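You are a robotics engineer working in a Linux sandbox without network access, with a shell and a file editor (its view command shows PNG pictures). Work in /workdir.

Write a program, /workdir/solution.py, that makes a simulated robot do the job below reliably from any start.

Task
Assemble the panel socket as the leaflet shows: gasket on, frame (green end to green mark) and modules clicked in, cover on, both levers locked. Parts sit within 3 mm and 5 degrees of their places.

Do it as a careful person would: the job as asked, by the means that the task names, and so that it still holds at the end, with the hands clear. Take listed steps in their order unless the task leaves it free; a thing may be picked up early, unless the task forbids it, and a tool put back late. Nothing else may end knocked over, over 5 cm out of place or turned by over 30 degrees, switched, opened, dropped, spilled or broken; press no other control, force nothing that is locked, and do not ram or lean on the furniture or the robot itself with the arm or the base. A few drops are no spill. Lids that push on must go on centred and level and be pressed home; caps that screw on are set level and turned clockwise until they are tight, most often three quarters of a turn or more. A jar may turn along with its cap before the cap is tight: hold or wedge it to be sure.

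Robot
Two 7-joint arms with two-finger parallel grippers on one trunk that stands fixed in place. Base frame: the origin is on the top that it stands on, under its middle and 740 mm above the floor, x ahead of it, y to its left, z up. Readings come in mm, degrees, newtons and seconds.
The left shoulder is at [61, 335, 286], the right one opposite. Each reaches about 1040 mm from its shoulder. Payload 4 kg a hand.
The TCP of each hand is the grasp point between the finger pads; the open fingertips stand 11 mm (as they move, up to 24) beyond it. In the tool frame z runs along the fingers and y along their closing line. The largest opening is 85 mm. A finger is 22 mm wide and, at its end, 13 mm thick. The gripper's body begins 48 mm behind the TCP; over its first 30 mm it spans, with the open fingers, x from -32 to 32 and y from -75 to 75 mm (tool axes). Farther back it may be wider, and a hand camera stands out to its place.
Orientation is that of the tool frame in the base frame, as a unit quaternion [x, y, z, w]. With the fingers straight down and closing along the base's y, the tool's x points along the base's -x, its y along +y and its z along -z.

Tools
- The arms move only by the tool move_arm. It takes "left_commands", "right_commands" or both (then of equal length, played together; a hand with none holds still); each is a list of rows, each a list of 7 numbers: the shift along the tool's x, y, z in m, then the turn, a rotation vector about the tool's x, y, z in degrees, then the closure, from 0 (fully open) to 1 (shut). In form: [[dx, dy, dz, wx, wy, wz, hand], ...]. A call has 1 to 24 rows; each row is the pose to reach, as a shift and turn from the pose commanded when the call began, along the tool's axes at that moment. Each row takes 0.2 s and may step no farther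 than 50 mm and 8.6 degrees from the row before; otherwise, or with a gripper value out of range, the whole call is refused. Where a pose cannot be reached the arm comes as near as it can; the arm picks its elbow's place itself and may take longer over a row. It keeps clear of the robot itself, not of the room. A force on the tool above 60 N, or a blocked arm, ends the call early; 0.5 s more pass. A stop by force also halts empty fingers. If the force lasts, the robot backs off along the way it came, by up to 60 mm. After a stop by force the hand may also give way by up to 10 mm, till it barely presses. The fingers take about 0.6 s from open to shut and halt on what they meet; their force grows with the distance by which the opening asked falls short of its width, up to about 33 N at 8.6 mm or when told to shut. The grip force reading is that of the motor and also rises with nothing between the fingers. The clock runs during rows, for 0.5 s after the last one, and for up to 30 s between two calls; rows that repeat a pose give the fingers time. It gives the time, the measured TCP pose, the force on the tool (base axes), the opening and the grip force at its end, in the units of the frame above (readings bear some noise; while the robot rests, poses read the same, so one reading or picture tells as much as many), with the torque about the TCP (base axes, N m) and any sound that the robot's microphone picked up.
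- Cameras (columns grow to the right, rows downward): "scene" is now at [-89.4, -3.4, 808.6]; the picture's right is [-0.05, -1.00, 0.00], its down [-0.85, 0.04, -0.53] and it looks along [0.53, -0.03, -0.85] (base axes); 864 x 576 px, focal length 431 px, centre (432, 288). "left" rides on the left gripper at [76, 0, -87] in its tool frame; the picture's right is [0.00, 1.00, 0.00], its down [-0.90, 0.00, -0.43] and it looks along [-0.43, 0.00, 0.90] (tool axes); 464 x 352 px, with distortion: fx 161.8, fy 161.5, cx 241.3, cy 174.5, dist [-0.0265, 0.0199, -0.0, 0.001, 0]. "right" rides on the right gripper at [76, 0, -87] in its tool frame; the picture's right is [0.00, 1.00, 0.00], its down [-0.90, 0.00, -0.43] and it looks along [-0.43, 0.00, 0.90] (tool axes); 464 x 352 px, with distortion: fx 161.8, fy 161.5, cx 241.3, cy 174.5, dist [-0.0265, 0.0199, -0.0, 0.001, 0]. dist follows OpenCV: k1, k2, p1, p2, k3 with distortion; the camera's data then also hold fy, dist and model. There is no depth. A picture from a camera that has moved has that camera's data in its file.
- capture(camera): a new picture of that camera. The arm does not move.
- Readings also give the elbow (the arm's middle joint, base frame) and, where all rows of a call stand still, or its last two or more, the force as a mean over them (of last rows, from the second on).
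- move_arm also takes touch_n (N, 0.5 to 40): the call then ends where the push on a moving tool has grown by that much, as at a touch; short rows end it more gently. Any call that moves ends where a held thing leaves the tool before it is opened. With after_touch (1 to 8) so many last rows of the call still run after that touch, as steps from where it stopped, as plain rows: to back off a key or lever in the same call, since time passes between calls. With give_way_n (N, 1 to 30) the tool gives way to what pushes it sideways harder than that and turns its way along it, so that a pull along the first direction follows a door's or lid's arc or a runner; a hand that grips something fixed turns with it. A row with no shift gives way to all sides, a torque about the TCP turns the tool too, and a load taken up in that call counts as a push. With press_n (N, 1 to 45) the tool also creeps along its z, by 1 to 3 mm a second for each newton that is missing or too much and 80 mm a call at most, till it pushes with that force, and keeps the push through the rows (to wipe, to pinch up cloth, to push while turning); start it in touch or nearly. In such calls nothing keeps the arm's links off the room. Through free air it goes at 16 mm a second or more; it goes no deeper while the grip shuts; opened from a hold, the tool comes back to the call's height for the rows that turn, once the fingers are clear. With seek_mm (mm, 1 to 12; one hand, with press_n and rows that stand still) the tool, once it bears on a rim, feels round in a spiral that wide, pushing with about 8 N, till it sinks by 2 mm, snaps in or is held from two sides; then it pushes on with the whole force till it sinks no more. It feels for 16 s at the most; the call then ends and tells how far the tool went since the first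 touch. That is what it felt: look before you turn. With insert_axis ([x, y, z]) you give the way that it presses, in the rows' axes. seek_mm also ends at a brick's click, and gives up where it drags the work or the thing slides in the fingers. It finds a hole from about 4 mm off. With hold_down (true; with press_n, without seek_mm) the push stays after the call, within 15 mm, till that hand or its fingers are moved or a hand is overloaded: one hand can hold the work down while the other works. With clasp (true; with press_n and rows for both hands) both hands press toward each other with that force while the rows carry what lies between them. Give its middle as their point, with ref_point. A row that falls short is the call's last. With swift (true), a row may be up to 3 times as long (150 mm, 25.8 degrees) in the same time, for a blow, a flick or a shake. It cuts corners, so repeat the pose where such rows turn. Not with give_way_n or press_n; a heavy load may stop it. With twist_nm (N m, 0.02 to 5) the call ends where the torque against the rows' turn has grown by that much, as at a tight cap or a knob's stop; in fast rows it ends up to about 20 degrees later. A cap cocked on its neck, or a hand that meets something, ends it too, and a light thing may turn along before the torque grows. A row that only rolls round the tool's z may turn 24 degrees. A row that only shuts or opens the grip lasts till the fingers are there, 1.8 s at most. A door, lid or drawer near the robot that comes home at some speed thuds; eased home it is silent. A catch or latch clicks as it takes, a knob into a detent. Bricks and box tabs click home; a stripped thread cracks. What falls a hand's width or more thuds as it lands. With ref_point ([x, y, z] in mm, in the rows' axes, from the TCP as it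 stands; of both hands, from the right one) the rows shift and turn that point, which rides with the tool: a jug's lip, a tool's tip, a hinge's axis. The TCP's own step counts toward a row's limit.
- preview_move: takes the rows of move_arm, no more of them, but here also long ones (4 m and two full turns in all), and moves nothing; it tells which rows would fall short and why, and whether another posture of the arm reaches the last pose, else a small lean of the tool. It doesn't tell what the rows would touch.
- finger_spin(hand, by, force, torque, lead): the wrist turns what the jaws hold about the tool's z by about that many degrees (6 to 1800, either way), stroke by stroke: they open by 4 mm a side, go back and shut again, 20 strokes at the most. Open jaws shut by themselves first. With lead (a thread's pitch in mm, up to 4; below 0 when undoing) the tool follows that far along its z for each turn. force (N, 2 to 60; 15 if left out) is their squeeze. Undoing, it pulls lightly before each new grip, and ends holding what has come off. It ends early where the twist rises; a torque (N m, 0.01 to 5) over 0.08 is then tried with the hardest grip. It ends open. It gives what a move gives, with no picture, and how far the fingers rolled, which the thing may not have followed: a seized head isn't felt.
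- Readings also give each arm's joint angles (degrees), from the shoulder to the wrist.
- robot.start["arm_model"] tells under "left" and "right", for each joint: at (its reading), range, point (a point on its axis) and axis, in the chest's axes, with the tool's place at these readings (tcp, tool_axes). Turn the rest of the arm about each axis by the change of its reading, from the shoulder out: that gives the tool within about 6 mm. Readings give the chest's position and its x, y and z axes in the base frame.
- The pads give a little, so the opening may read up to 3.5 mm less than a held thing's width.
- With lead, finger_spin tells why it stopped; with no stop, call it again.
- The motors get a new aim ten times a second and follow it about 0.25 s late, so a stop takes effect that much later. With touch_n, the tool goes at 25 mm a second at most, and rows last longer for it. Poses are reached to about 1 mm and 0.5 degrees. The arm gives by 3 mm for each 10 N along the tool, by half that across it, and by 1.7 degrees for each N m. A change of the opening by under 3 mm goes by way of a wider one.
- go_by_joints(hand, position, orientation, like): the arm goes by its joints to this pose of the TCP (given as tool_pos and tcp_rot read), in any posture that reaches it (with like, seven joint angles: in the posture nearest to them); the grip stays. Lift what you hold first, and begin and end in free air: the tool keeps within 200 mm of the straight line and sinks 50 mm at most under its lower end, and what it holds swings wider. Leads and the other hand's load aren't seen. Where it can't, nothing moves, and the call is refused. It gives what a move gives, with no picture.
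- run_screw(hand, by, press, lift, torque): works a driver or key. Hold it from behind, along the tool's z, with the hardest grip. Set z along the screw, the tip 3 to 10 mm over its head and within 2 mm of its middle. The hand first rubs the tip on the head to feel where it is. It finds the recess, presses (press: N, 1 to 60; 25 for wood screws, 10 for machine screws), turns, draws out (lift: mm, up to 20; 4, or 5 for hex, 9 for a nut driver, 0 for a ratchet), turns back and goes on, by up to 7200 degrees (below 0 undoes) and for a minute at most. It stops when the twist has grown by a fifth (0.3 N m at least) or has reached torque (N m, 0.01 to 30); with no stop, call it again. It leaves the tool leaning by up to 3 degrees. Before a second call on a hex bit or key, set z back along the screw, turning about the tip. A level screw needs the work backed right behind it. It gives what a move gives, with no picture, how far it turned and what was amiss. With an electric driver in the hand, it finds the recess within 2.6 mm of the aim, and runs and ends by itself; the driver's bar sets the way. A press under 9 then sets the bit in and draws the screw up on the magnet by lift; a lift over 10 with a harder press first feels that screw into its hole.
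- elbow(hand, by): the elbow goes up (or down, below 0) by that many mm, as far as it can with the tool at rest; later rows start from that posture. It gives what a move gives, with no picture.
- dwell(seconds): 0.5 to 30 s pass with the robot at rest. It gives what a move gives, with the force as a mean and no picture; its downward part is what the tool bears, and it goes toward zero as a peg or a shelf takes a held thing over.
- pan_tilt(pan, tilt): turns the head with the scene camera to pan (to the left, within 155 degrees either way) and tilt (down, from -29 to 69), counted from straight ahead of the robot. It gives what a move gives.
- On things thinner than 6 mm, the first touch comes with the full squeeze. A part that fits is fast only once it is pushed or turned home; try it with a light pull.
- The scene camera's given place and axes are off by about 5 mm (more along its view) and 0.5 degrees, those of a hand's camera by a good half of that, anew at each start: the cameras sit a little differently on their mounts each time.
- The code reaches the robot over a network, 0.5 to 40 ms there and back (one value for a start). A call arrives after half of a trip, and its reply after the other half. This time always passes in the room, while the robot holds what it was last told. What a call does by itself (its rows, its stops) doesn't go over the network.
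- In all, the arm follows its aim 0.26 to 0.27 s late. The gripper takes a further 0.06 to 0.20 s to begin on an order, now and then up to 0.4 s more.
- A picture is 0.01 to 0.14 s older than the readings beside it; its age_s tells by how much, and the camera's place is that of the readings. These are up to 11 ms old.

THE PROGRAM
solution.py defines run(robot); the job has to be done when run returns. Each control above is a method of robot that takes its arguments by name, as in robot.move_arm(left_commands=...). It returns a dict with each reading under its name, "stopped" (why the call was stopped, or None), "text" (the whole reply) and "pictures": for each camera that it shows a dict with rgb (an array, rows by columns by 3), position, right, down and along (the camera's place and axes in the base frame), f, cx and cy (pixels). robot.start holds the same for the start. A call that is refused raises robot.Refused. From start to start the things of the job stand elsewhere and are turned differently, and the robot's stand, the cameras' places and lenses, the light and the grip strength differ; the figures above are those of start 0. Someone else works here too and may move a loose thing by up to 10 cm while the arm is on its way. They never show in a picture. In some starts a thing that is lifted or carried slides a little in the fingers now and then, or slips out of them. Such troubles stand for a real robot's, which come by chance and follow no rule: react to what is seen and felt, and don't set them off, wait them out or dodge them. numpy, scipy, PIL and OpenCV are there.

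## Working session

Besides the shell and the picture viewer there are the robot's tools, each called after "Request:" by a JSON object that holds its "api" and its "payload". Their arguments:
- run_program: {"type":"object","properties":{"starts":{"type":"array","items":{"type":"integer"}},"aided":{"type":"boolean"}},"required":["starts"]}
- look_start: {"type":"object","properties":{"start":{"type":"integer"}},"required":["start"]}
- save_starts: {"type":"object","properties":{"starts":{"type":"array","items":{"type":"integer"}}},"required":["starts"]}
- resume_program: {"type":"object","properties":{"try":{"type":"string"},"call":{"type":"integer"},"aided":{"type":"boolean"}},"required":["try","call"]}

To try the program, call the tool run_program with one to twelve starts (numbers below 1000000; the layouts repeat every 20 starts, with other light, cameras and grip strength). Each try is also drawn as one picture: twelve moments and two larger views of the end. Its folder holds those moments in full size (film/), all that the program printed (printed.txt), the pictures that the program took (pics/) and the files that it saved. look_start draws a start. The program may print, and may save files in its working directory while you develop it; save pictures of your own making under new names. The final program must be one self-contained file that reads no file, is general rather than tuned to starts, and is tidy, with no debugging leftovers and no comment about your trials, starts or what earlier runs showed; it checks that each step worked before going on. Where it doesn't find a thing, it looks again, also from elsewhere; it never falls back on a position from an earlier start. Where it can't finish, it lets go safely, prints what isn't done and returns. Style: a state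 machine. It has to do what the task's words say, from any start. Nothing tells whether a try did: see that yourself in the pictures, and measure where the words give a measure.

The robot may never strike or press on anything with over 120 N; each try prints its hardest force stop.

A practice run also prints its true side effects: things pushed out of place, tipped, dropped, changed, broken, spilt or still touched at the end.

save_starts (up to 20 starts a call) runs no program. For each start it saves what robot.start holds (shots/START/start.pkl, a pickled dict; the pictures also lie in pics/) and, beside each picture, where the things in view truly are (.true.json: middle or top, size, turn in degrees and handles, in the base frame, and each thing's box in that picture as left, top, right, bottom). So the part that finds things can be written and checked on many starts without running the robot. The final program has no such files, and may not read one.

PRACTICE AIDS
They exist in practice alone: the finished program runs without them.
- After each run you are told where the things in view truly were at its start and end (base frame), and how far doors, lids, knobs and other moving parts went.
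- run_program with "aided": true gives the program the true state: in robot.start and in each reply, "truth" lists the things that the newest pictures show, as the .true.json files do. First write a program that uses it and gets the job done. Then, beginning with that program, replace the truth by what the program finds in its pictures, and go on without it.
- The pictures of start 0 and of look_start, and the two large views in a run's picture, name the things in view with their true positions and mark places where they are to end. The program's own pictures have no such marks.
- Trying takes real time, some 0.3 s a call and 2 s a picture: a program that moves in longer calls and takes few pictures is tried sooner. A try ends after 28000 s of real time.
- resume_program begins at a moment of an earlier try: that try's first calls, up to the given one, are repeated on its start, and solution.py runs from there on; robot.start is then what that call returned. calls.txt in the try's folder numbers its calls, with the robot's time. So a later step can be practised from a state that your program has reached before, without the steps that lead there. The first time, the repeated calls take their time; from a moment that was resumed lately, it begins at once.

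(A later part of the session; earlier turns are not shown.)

```bash
cd /workdir; cat src/e_arm.py src/f_cell.py src/g_planning.py
```

```text
# ======================================================================== arms

FULL_OPENING = 85.0
DOWN = turn(180 * Y)
UPPER_ARM, FOREARM, WRIST_TO_TCP = 421.0, 314.0, 310.0
NEAREST_WRIST, FARTHEST_WRIST = 262.0, 700.0


class Trouble(Exception):
    """A step didn't work."""


def heading_of(tool):
    """The yaw of a hand that points more or less down; at zero its camera is on the robot's side."""
    r = (tool @ DOWN)[:3, :3]
    return float(np.degrees(np.arctan2(r[1, 0] - r[0, 1], r[0, 0] + r[1, 1])))


def in_steps(start, waypoints, step=40.0):
    """The poses along straight lines through the waypoints, as close together as the rows of a move."""
    poses = []
    for end in waypoints:
        count = int(max(distance(start, end) / step, angle_between(start, end) / 8.0)) + 1
        poses += [blend(start, end, k / count) for k in range(1, count + 1)]
        start = end
    return poses


class Arm:
    """One arm: its readings, the pose it was last told to take, and its camera's mount."""

    def __init__(self, robot, side):
        self.robot, self.side = robot, side
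        self.sign = 1 if side == "left" else -1
        self.mount = NOMINAL_MOUNT
        self.shoulder = np.array([60.0, self.sign * 330.0, robot.start["chest position"][2]])
        self.home = flat(*self.shoulder[:2], 380, self.sign * 65) @ flat(400, 0, 0, self.sign * 90) @ DOWN
        self.heard_snap = False
        self.read(robot.start)
        self.aim = self.pose
        self.opening = min(self.width, FULL_OPENING)

    def read(self, reply):
        self.pose = pose_of(reply[self.side + "_tool_pos"], Rotation.from_quat(reply[self.side + "_tcp_rot"]))
        self.width = reply[self.side + "_width"]
        self.force = np.array(reply.get(self.side + "_mean force", reply[self.side + "_force"]))
        self.heard_snap |= "snap" in str(reply.get("heard"))
        return reply

    def rest(self):
        return self.read(self.robot.dwell(seconds=0.5))

    def picture(self):
        self.rest()
        return View(self.robot.capture(camera=self.side)["pictures"][self.side], self)

    def commands(self, poses):
        closure = float(np.clip(1 - self.opening / FULL_OPENING, 0, 1))
        steps = [inverse(self.aim) @ pose for pose in poses]
        return {self.side + "_commands": [
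            [*map(float, step[:3, 3] / 1000), *map(float, rotvec_between(np.eye(4), step)), closure] for step in steps]}

    def move(self, *waypoints, opening=None, step=40.0, hold=0, **options):
        """Goes through the waypoints in straight lines. Tells whether it got through without a stop."""
        self.opening = self.opening if opening is None else opening
        poses = in_steps(self.aim, waypoints or [self.aim], step)
        poses += poses[-1:] * hold
        for first in range(0, len(poses), 24):
            batch = poses[first:first + 24]
            reply = self.read(self.robot.move_arm(**self.commands(batch), **options))
            self.aim = pose_of(batch[-1][:3, 3], Rotation.from_matrix(batch[-1][:3, :3]))
            if reply["stopped"] or distance(self.aim, self.pose) > 15:
                self.aim = self.pose
                return False
        return True

    def travel(self, poses, opening):
        """A move through free air, where the readings tell truly what pose the arm has been told to take."""
        if not self.move(*poses, opening=opening, hold=1):
            raise Trouble(f"the {self.side} arm was stopped on its way")
        if distance(self.aim, self.pose) > 2.5 or angle_between(self.aim, self.pose) > 1.2:
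            self.aim = self.pose
            self.move(poses[-1], hold=1)

    def can_follow(self, path, then=()):
        """Asks the robot whether the arm can go along the path from where it is, and on through a few more poses."""
        poses = path[::-(len(path) // (24 - len(then)) + 1)][::-1] + list(then)
        reply = self.robot.preview_move(**self.commands(poses))
        return self.side + " hand would fall short" not in reply

    def settle(self, target, tolerance=0.6, tries=6):
        """Works the tool onto the target by its readings, against the friction in the joints."""
        for attempt in range(tries):
            error = target[:3, 3] - self.pose[:3, 3]
            if np.linalg.norm(error * [1, 1, 0.5]) < tolerance and angle_between(self.pose, target) < 0.5:
                return
            gain = 0.9 if attempt == 0 else 0.6
            nudge = turn_about(self.aim[:3, 3], 0.6 * rotvec_between(self.pose, target))
            self.move(shift(gain * error) @ nudge @ self.aim, hold=1)

    def unfold(self):
        """Brings the arm into its plain posture, elbow up, at a high place out of the way."""
        self.read(self.robot.go_by_joints(
            hand=self.side, position=self.home[:3, 3].tolist(),
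            orientation=Rotation.from_matrix(self.home[:3, :3]).as_quat().tolist(),
            like=[-65.0, 10.0, 0.0, 80.0, 0.0, 90.0, 90.0]))
        self.aim = self.home

    def to_wrist(self, pose):
        return apply(pose, -WRIST_TO_TCP * Z) - self.shoulder

    def azimuth(self, pose):
        dx, dy, _ = self.to_wrist(pose)
        return float(np.degrees(np.arctan2(dy, dx)))

    def winding(self, pose):
        """The hand's heading against the arm's own, counted from the middle of the last joint's range."""
        return (heading_of(pose) - self.azimuth(pose)) % 360 - 180

    def strain(self, pose):
        """How awkward the pose is for this arm in its plain posture: 0 at ease, above 1 out of reach."""
        line = self.to_wrist(pose)
        length = np.linalg.norm(line)
        along = min((FOREARM ** 2 - UPPER_ARM ** 2 + length ** 2) / (2 * length * FOREARM), 1)
        forearm = along * unit(line) - np.sqrt(1 - min(along ** 2, 1)) * unit(Z - unit(line)[2] * unit(line))
        bend = np.degrees(np.arccos(np.clip(forearm @ pose[:3, 2], -1, 1)))
        return float(max(0, (length - FARTHEST_WRIST) / 80 + 1, (NEAREST_WRIST - np.linalg.norm(line[:2])) / 60 + 1,
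                         (bend - 90) / 20, (abs(self.winding(pose)) - 100) / 55, (abs(self.azimuth(pose)) - 90) / 30))

    def within_reach(self, pose):
        """The pose, shifted toward or away from the shoulder as far as its reach calls for."""
        line = self.to_wrist(pose)
        radius = np.linalg.norm(line[:2])
        limit = np.sqrt(max(FARTHEST_WRIST ** 2 - line[2] ** 2, NEAREST_WRIST ** 2))
        return shift(*line[:2] * (np.clip(radius, NEAREST_WRIST, limit) / radius - 1), 0) @ pose

    def sweep(self, start, end):
        """Poses from start to end, turning the hand the way that the last joint allows."""
        headings = np.array([heading_of(start), heading_of(end)])
        wanted = self.winding(end) - self.winding(start) + self.azimuth(end) - self.azimuth(start)
        headings[1] += 360 * round((wanted - headings[1] + headings[0]) / 360)
        first, last = (turn_about(pose[:3, 3], -heading * Z) @ pose for pose, heading in zip((start, end), headings))
        turning = abs(headings[1] - headings[0]) + angle_between(first, last)
        poses = []
        for share in np.linspace(0, 1, int(max(distance(start, end) / 38, turning / 7.9)) + 2):
            pose = blend(first, last, share)
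            poses.append(self.within_reach(turn_about(pose[:3, 3], np.interp(share, [0, 1], headings) * Z) @ pose))
        return poses


# ======================================================================== the work cell

TALLEST_THING, TALLEST_PART = 275.0, 60.0


class Cell:
    """What is known of the table, and the arms' ways over it. One arm works while the other waits at its home."""

    def __init__(self, robot):
        self.arms = [Arm(robot, side) for side in ("left", "right")]
        self.things = []
        self.held = None  # a Thing whose pose is in the tool frame
        self.floor = TALLEST_THING  # below this height there may be things that aren't known yet

    def bodies(self, *without):
        return [ROBOT] + [thing.body for thing in self.things if thing not in without]

    def room(self, tool, width, bodies):
        """The narrowest gap round the hand at this pose, and round what it holds."""
        moving = [Body(gripper_solids(width), tool)]
        moving += [Body(self.held.kind.shape.solids, tool @ self.held.pose)] if self.held else []
        return min(min([mover.lowest() - self.floor] + [mover.gap(body) for body in bodies]) for mover in moving)

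    def route(self, target, opening):
        """The lowest clear way of the working arm to the target: up, across and down. None where there is none."""
        arm, bodies = self.arm, self.bodies()
        widths = [arm.width] if self.held else [arm.width, opening]
        for height in (70, 95, 120, 155, 200, 250, 300):
            up, over = (shift(0, 0, max(0, height - self.floor - self.room(pose, min(widths), []))) @ pose
                        for pose in (arm.aim, target))
            across = arm.sweep(up, over)
            upright = in_steps(arm.aim, across[:1])[:-1] + in_steps(across[-1], [target])
            if (all(self.room(pose, max(widths), bodies) > 10 for pose in across)
                    and all(self.room(pose, max(widths), bodies) > 0 for pose in upright)):
                return in_steps(arm.aim, [*across, target])
        return None

    def use(self, arm):
        if arm is not self.arm:
            self.park()
            self.arm = arm

    def park(self):
        if distance(self.arm.aim, self.arm.home) > 20 and not self.go(self.arm.home, FULL_OPENING):
            raise Trouble(f"the {self.arm.side} arm has no way to its home")

    def go(self, target, opening, then=()):
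        """Takes the working arm to the target, if it can get there and on through the poses that follow."""
        path = self.route(target, opening)
        if not path or not self.arm.can_follow(path, then):
            return False
        self.arm.travel(path, opening)
        return True

    def effort(self, arm, pose):
        """What it costs to bring an arm to a pose."""
        turning = abs(arm.winding(pose) - arm.winding(arm.aim)) / 250
        return arm.strain(pose) ** 2 + turning + (0.7 if arm is not self.arm else 0)

    def reach(self, options, opening):
        """Goes to the cheapest of the options (cost, arm, pose) that can be reached, and gives its pose or None."""
        options = sorted(((cost + self.effort(arm, pose), arm, pose) for cost, arm, pose in options
                          if arm.strain(pose) < 1), key=lambda option: option[0])
        clear = (option for option in options if self.room(option[2], opening, self.bodies()) > 8)
        for _, arm, pose in itertools.islice(clear, 10):
            self.use(arm)
            if self.go(pose, opening):
                return pose
        return None

    def look(self, target, height, sideways=(0,), headings=range(0, 360, 30), arms=None, fault=lambda eye: 0):
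        """A list with a picture of a point, or an empty one. fault gives a cost for each place of the camera."""
        options = []
        for arm in arms or self.arms:
            level_axis = np.cross(Z, unit((target - arm.shoulder) * [1, 1, 0]))
            for lean, heading, side in itertools.product(range(-36, 37, 12), headings, sideways):
                pose = (shift(target) @ turn(lean * level_axis) @ turn(heading * Z)
                        @ shift(76 - 0.17 * height, side, height - 86) @ DOWN)
                if arm.strain(pose) < 1:
                    options.append((abs(lean) / 20 + fault((pose @ arm.mount)[:3, 3]), arm, pose))
        return [] if self.reach(options, FULL_OPENING) is None else [self.arm.picture()]

    def look_round(self, thing, height=170):
        """Two pictures of a thing, from places apart where the least of it is hidden."""
        points = apply(thing.pose, corners(thing.kind.shape.solids[0]))
        others = [body for body in self.bodies(thing) if body.gap(thing.body) < 120]
        views = []

        def fault(eye):
            hidden = sum(body.hides(points, eye, -1.5).mean() for body in others)
            alike = sum(max(0, 1 - np.linalg.norm(eye - view.camera[:3, 3]) / (height / 2)) for view in views)
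            return 3 * hidden + 4 * alike

        for _ in range(2):
            views += self.look(thing.middle, height, (-height / 4, height / 4), fault=fault)
        return views

    def look_at_face(self, thing, face):
        """A picture of a thing, obliquely from the side to which one of its faces is turned."""
        points = thing.middle + 20 * face + np.array([-4 * Z, 4 * Z])
        others = self.bodies(thing)

        def fault(eye):
            hidden = sum(body.hides(points, eye, 1).mean() for body in others)
            return 4 * hidden + 12 * max(0, 0.62 - unit(eye - thing.middle) @ face)

        return self.look(thing.middle, 170, (-130, 130), fault=fault)


# ======================================================================== planning grasps

LEANS = range(-60, 61, 15)
PAD = np.array([(x, 0, -z) for x in np.arange(-10, 11, 2) for z in np.arange(0.5, 30)], float)
PAD_CELL_AREA = 2.0
RELEASE_MARGIN = 8.0
HOVER = 26.0


@dataclass(eq=False)
class Step:
    """A part's place. The heights are those of its underside over that place."""
    kind: Kind
    seat: np.ndarray
    clear: float  # where it is clear of all that is fitted before it
    entry: float  # where it meets the rim that guides it
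    release: float  # where it is let go
    depth: float  # how far the fingers reach down its sides
    top: float = 0.0  # where it is pressed home, if it is

    def seats(self):
        return [self.seat] if self.kind is FRAME_KIND else [self.seat, self.seat @ turn(180 * Z)]


def steps_for(socket, module_kinds):
    """The leaflet's steps, up to the levers."""
    modules = [Step(kind, socket @ shift(x, 0, 67), 42, 19, 12.5, 11, top=34) for kind, x in zip(module_kinds, SLOT_X)]
    return [Step(GASKET_KIND, socket @ shift(0, 0, SHOULDER_Z), 30, 13, 3, 7),
            Step(FRAME_KIND, socket @ shift(0, 0, 64), 28, 11, 0, 8, top=FRAME_HEIGHT),
            *modules,
            Step(COVER_KIND, socket @ shift(0, 0, 67), 46, 8, 0, 22, top=41)]


@dataclass
class Grasp:
    tool: np.ndarray  # in the part's frame
    width: float
    least_width: float  # what the width may come to if the part turns
    depth: float
    cost: float


@dataclass
class Pick:
    """How a grasp takes a part from where it lies."""
    opening: float
    slide: np.ndarray  # the shift that frees the part before it is lifted
    cost: float


@dataclass
class Plan:
    arm: Arm
    grasp: Grasp
    pick: Pick
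    goal: np.ndarray  # the part's pose when it is let go
    cost: float

    def way_in(self, part):
        """The tool's poses over the part and at it."""
        tool = part.pose @ self.grasp.tool
        return [tool @ shift(0, 0, -self.grasp.depth - HOVER), tool]


def grasps_on(part, depths, twisted):
    """All grasps from above on two opposite sides of a part, with enough of the pads on it.

    Twisted ones take a module askew or by two corners. It may turn as they close, so they only serve to move it.
    """
    shape = part.kind.shape
    level = np.argmax(abs(part.pose[2, :3]))
    down, height = -np.sign(part.pose[2, level]) * np.eye(3)[level], shape.span[level]
    for normal in np.delete(np.eye(3), level, axis=0):
        across, length = normal @ shape.span, abs(np.cross(normal, down)) @ shape.span
        diagonal = np.degrees(np.arctan2(length, across))
        twists = (0, -min(diagonal, 27), min(diagonal, 27)) if twisted else (0,)
        for twist, side in itertools.product(twists, (1, -1)) if across < 60 else ():
            closing = apply(turn(twist * down), side * normal)
            top = shift(shape.middle - down * height / 2)
            top[:3, :3] = np.column_stack([np.cross(closing, down), closing, down])
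            width = abs(closing) @ shape.span
            face, worth = (8, 2) if abs(twist) == diagonal else (length, 1)
            for depth, lean in itertools.product({min(depth, part.body.lowest() + height - 1.5) for depth in depths}, LEANS):
                tips = shift(0, 0, depth - 11 * abs(np.sin(np.radians(lean)))) @ turn(lean * Y)
                pad = apply(tips, PAD)
                pad = pad[(pad[:, 2] > 0) & (pad[:, 2] < height)]
                for offset in part.kind.grip_span * length * np.linspace(-1, 1, 5) if len(pad) else ():
                    sideways = offset - pad[:, 0].mean()
                    area = worth * PAD_CELL_AREA * np.sum(abs(pad[:, 0] + sideways) < face / 2)
                    cost = abs(lean) / 30 + 2.5 * abs(offset) / length + max(0, 2 - area / 80) + 2 * bool(twist)
                    if area > 70:
                        tool = top @ shift(sideways * X) @ tips @ shift(0, 0, -fingertip_reach(width))
                        yield Grasp(tool, width, min(across, length) if twist else across, depth, cost)


def tightness(gap):
    """The cost of passing this close to something."""
    return max(0, 4 - gap) / 3 + max(0, 1 - gap) * 2


def pick_with(grasp, part, bodies):
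    """The opening and the way out for a grasp, or None where the neighbours leave no room for it."""
    tool = part.pose @ grasp.tool
    closed = Body(gripper_solids(grasp.width), tool)
    gaps = [closed.gap(body) for body in bodies]
    if min(gaps) < 0 or Body(gripper_solids(grasp.least_width), tool).lowest() < 0.5:
        return None
    bodies = [ROBOT] + [body for body, gap in zip(bodies, gaps) if min(gap, part.body.gap(body)) < 45]

    def room_round(width, pose):
        hand = Body(gripper_solids(width), pose)
        return min(hand.gap(body) for body in bodies)

    def way_in(margin):
        backs = np.linspace(0, grasp.depth + HOVER, 4)
        return min(room_round(grasp.width + 2 * margin, tool @ shift(0, 0, -back)) for back in backs)

    def way_out(slide):
        for share in (0.5, 1) if slide.any() else ():
            moved = Body(part.body.solids, shift(share * slide + 2 * Z) @ part.pose)
            if any(moved.gap(body) < min(0, part.body.gap(body)) for body in bodies):
                return -np.inf
        lifts = [shift(slide + height * Z) for height in (6, 14, 24, 36, 50)]
        return min(min(room_round(grasp.width, lift @ tool),
                       *(Body(part.body.solids, lift @ part.pose).gap(body) + 1 for body in bodies)) for lift in lifts)

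    cost, margin = min((tightness(way_in(margin)) + (8 - margin) / 6, margin) for margin in (8, 5.5, 3.5))
    slides = [np.zeros(3)] + [apply(turn(yaw * Z), reach * X) for reach in (8, 16, 26) for yaw in range(0, 360, 45)]
    best = (np.inf, None)
    for slide in slides if cost < 4.5 else ():
        if np.linalg.norm(slide) / 16 < best[0]:
            best = min(best, (np.linalg.norm(slide) / 16 + tightness(way_out(slide)), slide), key=lambda way: way[0])
    return Pick(grasp.width + 2 * margin, best[1], cost + best[0]) if best[0] < 6 else None


def plans_for(part, cell, grasps, goals_of):
    """The best ways to bring a part to one of the goals (cost, pose) that goals_of gives for a grasp."""
    bodies = cell.bodies(part)
    options = [(grasp.cost + cell.effort(arm, part.pose @ grasp.tool), grasp, arm)
               for grasp in grasps for arm in cell.arms if arm.strain(part.pose @ grasp.tool) < 1]
    plans = []
    for cost, grasp, arm in sorted(options, key=lambda option: option[0]):
        if sum(plan.cost < cost + 0.3 for plan in plans) >= 6:
            break
        pick = pick_with(grasp, part, bodies)
        goals = sorted(((extra + arm.strain(goal @ grasp.tool) ** 2, goal) for extra, goal in (goals_of(grasp) if pick else ())
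                        if arm.strain(shift(0, 0, 40) @ goal @ grasp.tool) < 1), key=lambda goal: goal[0])
        for extra, goal in goals[:12]:
            if all(cell.room(goal @ grasp.tool, grasp.width + margin, bodies) > 0.5 for margin in (0, RELEASE_MARGIN)):
                plans.append(Plan(arm, grasp, pick, goal, cost + extra + pick.cost))
                break
    return sorted(plans, key=lambda plan: plan.cost)


def fitting_plans(part, step, cell):
    """The ways to bring an upright part straight to its place."""
    goals = [(0, shift(0, 0, step.release) @ seat) for seat in step.seats()]
    grasps = grasps_on(part, (step.depth, step.depth + 4), twisted=False) if part.pose[2, 2] > 0.7 else []
    return plans_for(part, cell, grasps, lambda grasp: goals)


def free_spots(part, cell, socket):
    """Spots of bare table on the leaflet's side of the socket, as (cost, place)."""
    bodies, reach = cell.bodies(part), part.kind.shape.size
    spots = []
    for x, y in itertools.product(range(-300, 301, 25), range(0, 226, 25)):
        place = socket.pose @ shift(x, y, 0)
        room = min(Body(np.array([box(reach, reach, (0, 120))]), place).gap(body) for body in bodies)
        ease = min(arm.strain(shift(0, 0, 50) @ place @ turn(yaw * Z) @ DOWN) for arm in cell.arms for yaw in (0, 120, 240))
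        spots.append((max(0, 60 - room) / 15 + np.hypot(x, y) / 400 + 2 * ease ** 2, place[:3, 3]))
    best = []
    for cost, place in sorted(spots, key=lambda spot: spot[0]):
        if all(np.linalg.norm(place - other) > 70 for _, other in best):
            best.append((cost, place))
    return best[:3]


def standings(part, tool, spots):
    """Poses (cost, pose) at which a part, held by a tool with this pose in its frame, can be set down.

    It may be turned a quarter turn about the closing line, the more upright the better.
    """
    shape, goals = part.kind.shape, []
    closing = tool[:3, 1]
    for quarter in (0, -90, 90) if part.kind.is_module and abs(closing).max() > 0.99 else (0,):
        pose = levelled(shape, part.pose @ turn(quarter * closing))
        pose = shift(-apply(pose, shape.middle) * [1, 1, 0]) @ pose
        if (pose @ tool)[2, 2] < -0.45:
            goals += [(cost + 4 * (1 - pose[2, 2]), flat(*place, yaw) @ pose)
                      for cost, place in spots for yaw in range(0, 360, 45)]
    return goals


def moving_plans(part, cell, socket):
    """The ways to bring a part to a free spot."""
    spots = free_spots(part, cell, socket)
    depths = (7,) if part.kind is GASKET_KIND else (10, 15, 22, 30)
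    grasps = grasps_on(part, depths, twisted=part.kind.is_module)
    return plans_for(part, cell, grasps, lambda grasp: standings(part, grasp.tool, spots))
```

```bash
cd /workdir; cat src/h_assembly.py
```

```text
# ======================================================================== the state machine

LIKELY, SURE = 0.3, 0.36  # ratings from afar and from near by
SPOTTED = 0.045
MOST_TROUBLES, MOST_MOVES = 20, 20
IN_HAND = np.array([3, 1, 0.7, 1, 3, 1])
NUDGES = [(0, 0), (0, 0), (1, 0), (-1, 0), (0, 1), (0, -1), (2, 0), (-2, 0)]


class State(Enum):
    UNFOLD = auto()     # both arms out of the head camera's way
    LOCATE = auto()     # find the socket and the leaflet
    CALIBRATE = auto()  # fit the hand cameras' mounts on the socket, and read its marks
    SURVEY = auto()     # find all else that is on the table
    CHOOSE = auto()     # take up the next step
    SEARCH = auto()     # look anew for a missing part
    LOOK = auto()       # measure the part from near by
    APPROACH = auto()   # plan a grasp and go to it
    GRASP = auto()
    INSERT = auto()
    PRESS = auto()
    CHECK = auto()
    SET_DOWN = auto()   # put the part on a free spot, to take it again
    LOCK = auto()
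    RECOVER = auto()
    FINISH = auto()


class Assembly:
    """Each state is the method of its name, which gives the next state or raises Trouble."""

    def __init__(self, robot):
        self.robot = robot
        self.cell = Cell(robot)
        self.socket = None
        self.steps = []  # those that are left
        self.open_levers = {"lever at the green end": 0, "lever at the plain end": 180}
        self.part = self.plan = None
        self.views = []  # the latest pictures of the part
        self.after_grasp = self.after_trouble = State.UNFOLD
        self.troubles = self.moves = 0

    @property
    def arm(self):
        return self.cell.arm

    @property
    def step(self):
        return self.steps[0]

    def run(self):
        state = State.UNFOLD
        while state:
            try:
                state = getattr(self, state.name.lower())()
            except (Trouble, self.robot.Refused) as trouble:
                print(f"{state.name.lower()}: {trouble}")
                self.troubles += 1
                self.after_trouble = state if state.value < State.CHOOSE.value else State.CHOOSE
                state = State.RECOVER if self.troubles < MOST_TROUBLES + 4 else None
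        undone = [step.kind.name for step in self.steps] if self.steps or not self.open_levers else []
        undone += self.open_levers
        print("Not done: " + ", ".join(undone) if undone else "The socket is assembled.")

    # -------------------------------------------------------------------- getting to know the table

    def unfold(self):
        for arm in self.cell.arms:
            arm.travel([at_height(arm.aim, max(arm.home[2, 3], arm.aim[2, 3]))], FULL_OPENING)
        for arm in sorted(self.cell.arms, key=lambda arm: -arm.sign * arm.pose[1, 3]):
            arm.unfold()
        return State.LOCATE

    def locate(self):
        cell = self.cell
        for pan in (0, 45, -45):
            self.robot.pan_tilt(pan=pan, tilt=55)
            self.arm.rest()
            scene = View(self.robot.capture(camera="scene")["pictures"]["scene"])
            for place in blobs(SOCKET_KIND, np.eye(4), [scene], [], 400 * X, 500, 3):
                views = cell.look(place, 410, (-70,)) + cell.look(place, 410, (70,))
                for socket in find(SOCKET_KIND, views, [], place, 130):
                    if fit_shape(SOCKET, socket.pose, views, LEVEL).support > 0.35:
                        leaflet = find_leaflet([scene, *views], socket)
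                        if leaflet.rating < 0.2:
                            raise Trouble("the leaflet isn't found")
                        self.socket, cell.things, cell.floor = socket, [socket, leaflet], TALLEST_PART
                        return State.CALIBRATE
        raise Trouble("the socket isn't found")

    def calibrate(self):
        socket, views = self.socket, []
        for arm in sorted(self.cell.arms, key=lambda arm: arm is not self.arm):
            headings = sorted(yaw_of(socket.pose) + np.arange(0, 360, 90),
                              key=lambda heading: abs(arm.winding(flat(*socket.middle, heading) @ DOWN)))
            for choice, side in ((1, -55), (0, -45), (0, 45), (2, 55)):
                views += self.cell.look(socket.pose[:3, 3] + 50 * Z, 150, (side,), [headings[choice]], [arm])
            fits = []
            for yaw in (0, 180):
                arm.mount = NOMINAL_MOUNT
                fit = fit_shape(SOCKET, socket.pose @ turn(yaw * Z), views, LEVEL, reaches=(6, 4, 3, 2, 2, 1.5), calibrate=arm)
                fits.append((fit, arm.mount))
            fit, arm.mount = max(fits, key=lambda pair: pair[0].support)
            socket.pose = fit.pose
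            if fit.support < 0.55:
                raise Trouble(f"the {arm.side} camera doesn't show the socket well")
        kinds = [marked_kind(socket, x, views) for x in SLOT_X]
        if None in kinds:
            raise Trouble("the colour marks can't be read")
        self.steps = steps_for(socket.pose, kinds)
        return State.SURVEY

    def overview(self):
        """Pictures of the whole table round the socket; after each trouble they are taken from other places."""
        aside = apply(turn(137 * self.troubles * Z), 70 * X) if self.troubles else 0
        places = [apply(self.socket.pose, (x, y, 0)) + aside for x in (-280, 0, 280) for y in (-30, 170)]
        headings = yaw_of(self.socket.pose) + np.array([-90, 90])
        return [view for place in sorted(places, key=lambda place: -self.arm.sign * place[1])
                for view in self.cell.look(place, 290, headings=headings)]

    def find_anywhere(self, kind, views, count):
        return find(kind, views, self.cell.bodies(), apply(self.socket.pose, 60 * Y), 480, count)

    def survey(self):
        cell, views = self.cell, self.overview()
        socket, leaflet = cell.things[:2]
        cell.things = [socket, best_of([leaflet, refine(LEAFLET_KIND, leaflet.pose, views, [])])]
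        wanted = [BOARD_KIND, STAND_KIND] + [step.kind for step in self.steps]
        for kind in (BOARD_KIND, STAND_KIND, FRAME_KIND, COVER_KIND, GASKET_KIND, *MODULE_KINDS):
            count = wanted.count(kind)
            cell.things += [thing for thing in self.find_anywhere(kind, views, 4 * count)[:count] if thing.rating > LIKELY]
        cell.floor = 0
        return State.CHOOSE

    # -------------------------------------------------------------------- finding a part

    def loose_parts(self):
        return [thing for thing in self.cell.things if thing.kind.floors and not thing.fitted]

    def choose(self):
        if not self.steps:
            return State.LOCK if self.open_levers else State.FINISH
        parts = [part for part in self.loose_parts() if part.kind is self.step.kind]
        if not parts:
            return State.SEARCH
        self.part = best_of(parts)
        return State.LOOK

    def search(self):
        kind = self.step.kind
        for candidate in self.find_anywhere(kind, self.overview(), 10)[:3]:
            if candidate.rating > LIKELY / 3:
                found = find(kind, self.cell.look_round(candidate), self.cell.bodies(), candidate.middle, 40, 3, [candidate.pose])
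                if found and found[0].rating > SURE:
                    self.cell.things.append(found[0])
                    return State.CHOOSE
        raise Trouble(f"the {kind.name} isn't found")

    def look(self):
        cell, part = self.cell, self.part
        others, was = cell.bodies(part), part.middle
        self.views = cell.look_round(part)
        found = find(part.kind, self.views, others, was, 25, 3, [part.pose])
        if not found or found[0].rating < SURE:
            self.views += cell.look(was, 290)
            found = find(part.kind, self.views, others, was, 150, 6, [part.pose])
        if not found or found[0].rating < SURE:
            cell.things.remove(part)
            raise Trouble(f"the {part.kind.name} is no longer where it was")
        part.pose, part.rating = found[0].pose, found[0].rating
        if np.linalg.norm(part.middle - was) > 40:
            return State.LOOK
        self.follow_neighbours()
        if part.kind is FRAME_KIND:
            self.find_green_end(part)
        elif part.kind.is_module:
            self.find_top(part)
        return State.APPROACH

    def follow_neighbours(self):
        """Notes where the other loose parts in the latest pictures are now."""
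        for thing in self.loose_parts():
            others = self.cell.bodies(thing)
            views = [view for view in self.views if view.shows(apply(thing.pose, thing.kind.shape.swatch), others).mean() > 0.7]
            if thing is not self.part and len(views) > 1:
                if fit_thing(thing.kind, thing.pose, views, others, IN_HAND.clip(1, 1)).rating < LIKELY / 2:
                    found = find(thing.kind, self.views, others, thing.middle, 130, 4, [thing.pose])
                    if found and found[0].rating > SURE:
                        thing.pose = found[0].pose

    def find_green_end(self, frame):
        """Turns the frame's pose so that its green end is at +x."""
        others = self.cell.bodies(frame)
        ways = [frame.pose, frame.pose @ turn(180 * Z)]
        for way in [None, *ways]:
            self.views += [] if way is None else self.cell.look_at_face(frame, way[:3, 0])
            greens = [green_at(pose, self.views, others) for pose in ways]
            if max(greens) > 0.04 + 2 * min(greens):
                frame.pose = ways[np.argmax(greens)]
                return
        raise Trouble("the frame's green end doesn't show")

    def find_top(self, module):
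        """Turns the module's pose so that its top is the face with the holes."""
        others = self.cell.bodies(module)
        ways = [module.pose @ turn_about(MODULE.middle, quarter * X) for quarter in range(0, 360, 90)]
        ways = sorted((shift(0, 0, module.body.lowest() - Body(MODULE.solids, way).lowest()) @ way for way in ways),
                      key=lambda way: -way[2, 2])
        spots = []
        for way in ways:
            if way[2, 2] > -0.7 and holes_on(Thing(module.kind, way), self.views, others) is None:
                self.views += self.cell.look_at_face(module, way[:3, 2])
            spots.append(holes_on(Thing(module.kind, way), self.views, others))
            if way[2, 2] > 0.7 and (spots[-1] or 0) > SPOTTED:
                break
        way = ways[np.argmax([1.3 * SPOTTED if value is None else value for value in spots])]
        module.pose = fit_thing(module.kind, way, self.views, others, LEVEL).pose

    # -------------------------------------------------------------------- taking it

    def approach(self):
        cell, part = self.cell, self.part
        if part.kind is self.step.kind and self.take_up(fitting_plans(part, self.step, cell)):
            self.after_grasp = State.INSERT
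            return State.GRASP
        self.moves += 1
        if self.moves < MOST_MOVES and self.take_up(moving_plans(part, cell, self.socket)):
            self.after_grasp = State.SET_DOWN
            return State.GRASP
        neighbours = [thing for thing in self.loose_parts() if thing is not part and thing.body.gap(part.body) < 60]
        if self.moves < MOST_MOVES and neighbours and part.kind is self.step.kind:
            self.part = min(neighbours, key=lambda thing: thing.body.gap(part.body))
            return State.LOOK
        raise Trouble(f"there is no way to take the {part.kind.name}")

    def take_up(self, plans):
        """Brings a hand over the part for the first of the plans that its arm can follow to the end."""
        for self.plan in plans[:8]:
            over, tool = self.plan.way_in(self.part)
            goal = self.plan.goal @ self.plan.grasp.tool
            across = self.plan.arm.sweep(shift(0, 0, 80) @ tool, shift(0, 0, 50) @ goal)
            self.cell.use(self.plan.arm)
            if self.cell.go(over, self.plan.pick.opening, [tool, *across[::len(across) // 5 + 1], across[-1], goal]):
                return True
        return False

    def grasp(self):
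        cell, arm, part, plan = self.cell, self.arm, self.part, self.plan
        view, others = arm.picture(), cell.bodies(part)
        if view.shows(apply(part.pose, part.kind.shape.swatch), others).mean() > 0.3:
            fit = fit_shape(part.kind.shape, part.pose, [view], LEVEL, others)
            if fit.support < 0.3 or np.linalg.norm(Thing(part.kind, fit.pose).middle - part.middle) > 3.5:
                raise Trouble(f"the {part.kind.name} isn't under the hand")
            part.pose = fit_shape(part.kind.shape, fit.pose, [view, *self.views], LEVEL, others).pose
        tool = plan.way_in(part)[-1]
        arm.move(tool, step=5, touch_n=10)
        if distance(arm.pose, tool) > 3:
            raise Trouble("the fingers met something beside the part")
        arm.settle(tool, 0.9)
        miss = (inverse(arm.pose) @ tool)[:3, 3] * [1, 0, 1]
        arm.move(opening=0)
        if not self.holds():
            raise Trouble(f"the fingers didn't close on the {part.kind.name}")
        cell.things.remove(part)
        cell.held = Thing(part.kind, shift(miss) @ inverse(plan.grasp.tool))
        freed = shift(plan.pick.slide + 2 * Z) @ arm.aim
        if not arm.move(shift(2 * Z) @ arm.aim, freed, shift(50 * Z) @ freed, step=10, touch_n=20):
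            raise Trouble(f"the {part.kind.name} didn't come free")
        self.inspect()
        return self.after_grasp

    def holds(self):
        return self.plan.grasp.least_width - 5 < self.arm.width < self.plan.grasp.width + 2.5

    def inspect(self):
        """Measures how the part sits in the fingers, where it may have slid."""
        view, held = self.arm.picture(), self.cell.held
        if not self.holds():
            raise Trouble(f"the {held.kind.name} has left the fingers")
        tips = fingertip_reach(self.arm.width) * Z
        fits = []
        for slide, sag, tilt in itertools.product((0, -4, 4), (0, 4), (0, -8, 8)):
            pose = view.tool @ shift(slide, 0, sag) @ turn_about(tips, tilt * Y) @ held.pose
            fit = fit_shape(held.kind.shape, pose, [view], IN_HAND, axes=view.tool[:3, :3])
            fits.append((fit.support - 0.06 * np.count_nonzero([slide, sag, tilt]), fit.pose))
        support, pose = max(fits, key=lambda fit: fit[0])
        if support > 0.3:
            held.pose = inverse(view.tool) @ pose

    # -------------------------------------------------------------------- putting it

    def tool_for(self, pose, height=0.0):
        """The tool's pose that brings the held part this high over a pose."""
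        return shift(0, 0, height) @ pose @ inverse(self.cell.held.pose)

    def height_over(self, pose):
        return (self.arm.pose @ self.cell.held.pose)[2, 3] - pose[2, 3]

    def carry(self, pose, height):
        if not self.cell.go(self.tool_for(pose, height), 0):
            raise Trouble(f"there is no way on with the {self.cell.held.kind.name}")

    def let_go(self):
        """Opens the fingers a little and draws them back; the part stays where it is."""
        cell, arm = self.cell, self.arm
        self.part = Thing(cell.held.kind, arm.pose @ cell.held.pose)
        arm.move(opening=self.plan.grasp.width + RELEASE_MARGIN)
        cell.things.append(self.part)
        cell.held = None
        arm.move(arm.aim @ shift(0, 0, -self.plan.grasp.depth - 20), step=10)

    def insert(self):
        arm, step = self.arm, self.step
        seat = shift(0, 0, -step.release) @ self.plan.goal
        self.carry(seat, step.clear)
        for nudge in NUDGES:
            self.inspect()
            place = shift(arm.pose[:3, :2] @ nudge * [1, 1, 0]) @ seat
            if arm.move(self.tool_for(place, step.clear), self.tool_for(place, step.entry + 2.5), step=5, touch_n=14):
                arm.settle(self.tool_for(place, step.entry + 2))
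                arm.move(shift(0, 0, step.release - self.height_over(seat)) @ arm.aim, step=1.5, hold=2, touch_n=14)
            if self.holds() and self.height_over(seat) < (step.entry + step.release) / 2:
                self.let_go()
                return State.PRESS if step.top else State.CHECK
            arm.move(shift(0, 0, step.clear - self.height_over(seat)) @ arm.aim, step=10)
        raise Trouble(f"the {step.kind.name} doesn't go in")

    def press(self):
        cell, step = self.cell, self.step
        pressed = step.seat @ shift(0, 0, step.top + fingertip_reach(0))
        over = cell.reach([(0, arm, shift(0, 0, 25) @ pressed @ turn(yaw * Z) @ DOWN)
                           for arm in cell.arms for yaw in range(0, 360, 90)], 0)
        if over is None:
            raise Trouble(f"the {step.kind.name} can't be reached to be pressed")
        arm = self.arm
        arm.heard_snap = False
        for depth in (6, 10):
            arm.move(at_height(over, pressed[2, 3] - depth), step=2.5, hold=2, touch_n=40)
            home = arm.pose[2, 3] < pressed[2, 3] + 1.5 and arm.force[2] > 5
            if home:
                break
        arm.move(over)
        if not home:
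            raise Trouble(f"the {step.kind.name} doesn't go home")
        return self.done(step.seat) if step.kind.is_module and arm.heard_snap else State.CHECK

    def check(self):
        part, step = self.part, self.step
        part.pose = min(step.seats(), key=lambda seat: angle_between(seat, part.pose))
        views, others = self.cell.look_round(part, 150), self.cell.bodies(part)
        fit = fit_shape(part.kind.shape, part.pose, views, FREE / 8, [body for body in others if body.gap(part.body) > -1])
        if fit.support < 0.35 or distance(fit.pose, part.pose) > 2.5 or angle_between(fit.pose, part.pose) > 4:
            raise Trouble(f"the {part.kind.name} doesn't sit in its place")
        return self.done(part.pose)

    def done(self, seat):
        self.part.pose, self.part.fitted = seat, True
        self.steps.pop(0)
        return State.CHOOSE

    def set_down(self):
        arm, goal = self.arm, self.plan.goal
        self.carry(goal, 25)
        self.inspect()
        arm.move(self.tool_for(goal, 25), self.tool_for(goal, 5), step=5, touch_n=10)
        arm.move(shift(0, 0, -12) @ arm.aim, step=1, touch_n=4)
        self.let_go()
        return State.LOOK if self.part.kind is self.step.kind else State.CHOOSE

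    # -------------------------------------------------------------------- the levers

    def lock(self):
        cell = self.cell
        name, yaw = next(iter(self.open_levers.items()))
        end = self.socket.pose @ turn(yaw * Z)

        def swung(angle):
            return end @ turn_about((PIVOT_X, 0, PIVOT_Z), -angle * Y)

        def grip_at(angle):
            return apply(swung(angle), LEVER.middle) + apply(turn(yaw_of(end) * Z), (5, 0, fingertip_reach(LEVER_WIDTH) - 7))

        def lever_angle():
            bar = Thing(LEVER_KIND, swung(LEVER_SWING / 2))
            views = cell.look_at_face(bar, end[:3, 0])
            angles = np.arange(0, LEVER_SWING + 1, 3)
            return angles[np.argmax(likelihood(LEVER_KIND, np.array([swung(angle) for angle in angles]), views, [], 0.8))]

        angle = lever_angle()
        if angle > LEVER_SWING - 7:
            del self.open_levers[name]
            return State.CHOOSE
        self.moves += 1
        over = cell.reach([(0, arm, flat(*grip_at(angle) + 85 * Z, yaw_of(end) + half) @ DOWN)
                           for arm in cell.arms for half in (0, 180)], 80) if self.moves < MOST_MOVES + 6 else None
        if over is None:
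            raise Trouble(f"the {name} can't be locked")
        arm = self.arm
        arc = [shift(grip_at(angle) - over[:3, 3]) @ over for angle in np.linspace(angle, LEVER_SWING + 3, 10)]
        if not arm.move(arc[0], step=5, hold=1, touch_n=10):
            raise Trouble(f"the fingers met something beside the {name}")
        arm.move(opening=0)
        if abs(arm.width - LEVER_WIDTH) < 4:
            arm.move(*arc[1:], step=2.5, hold=2, touch_n=35)
        arm.move(opening=76)
        arm.move(at_height(arm.aim, over[2, 3]))
        return State.LOCK

    # -------------------------------------------------------------------- trouble, and the end

    def recover(self):
        """Frees the hand. A part that is still held is set down; one that has fallen is looked for below."""
        cell, arm = self.cell, self.arm
        arm.rest()
        arm.aim = arm.pose
        if cell.held and not self.holds():
            below = (arm.pose @ cell.held.pose)[:3, 3] * [1, 1, 0]
            cell.things.append(Thing(cell.held.kind, shift(below), rating=0.0))
            cell.held = None
        if cell.held:
            if self.after_grasp is State.INSERT and self.find_spot():
                self.after_grasp = State.SET_DOWN
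                return State.SET_DOWN
            arm.move(shift(0, 0, -self.height_over(np.eye(4)) - 40) @ arm.aim, step=3, touch_n=5)
            self.let_go()
        elif arm.opening == 0:
            arm.move(opening=min(arm.width + RELEASE_MARGIN, FULL_OPENING))
        arm.move(at_height(arm.aim, max(arm.aim[2, 3], 160)), step=15)
        return self.after_trouble if self.troubles < MOST_TROUBLES else State.FINISH

    def find_spot(self):
        """Changes the plan so that the held part goes to a free spot. Tells whether there is one."""
        cell, arm = self.cell, self.arm
        part = Thing(cell.held.kind, arm.pose @ cell.held.pose)
        goals = standings(part, inverse(cell.held.pose), free_spots(part, cell, self.socket))
        for _, goal in sorted(goals, key=lambda goal: goal[0] + cell.effort(arm, self.tool_for(goal[1]))):
            if arm.strain(self.tool_for(goal)) < 1 and cell.room(self.tool_for(goal, 5), arm.width, cell.bodies()) > 3:
                self.plan.goal = goal
                return True
        return False

    def finish(self):
        self.cell.park()


def run(robot):
    Assembly(robot).run()
```

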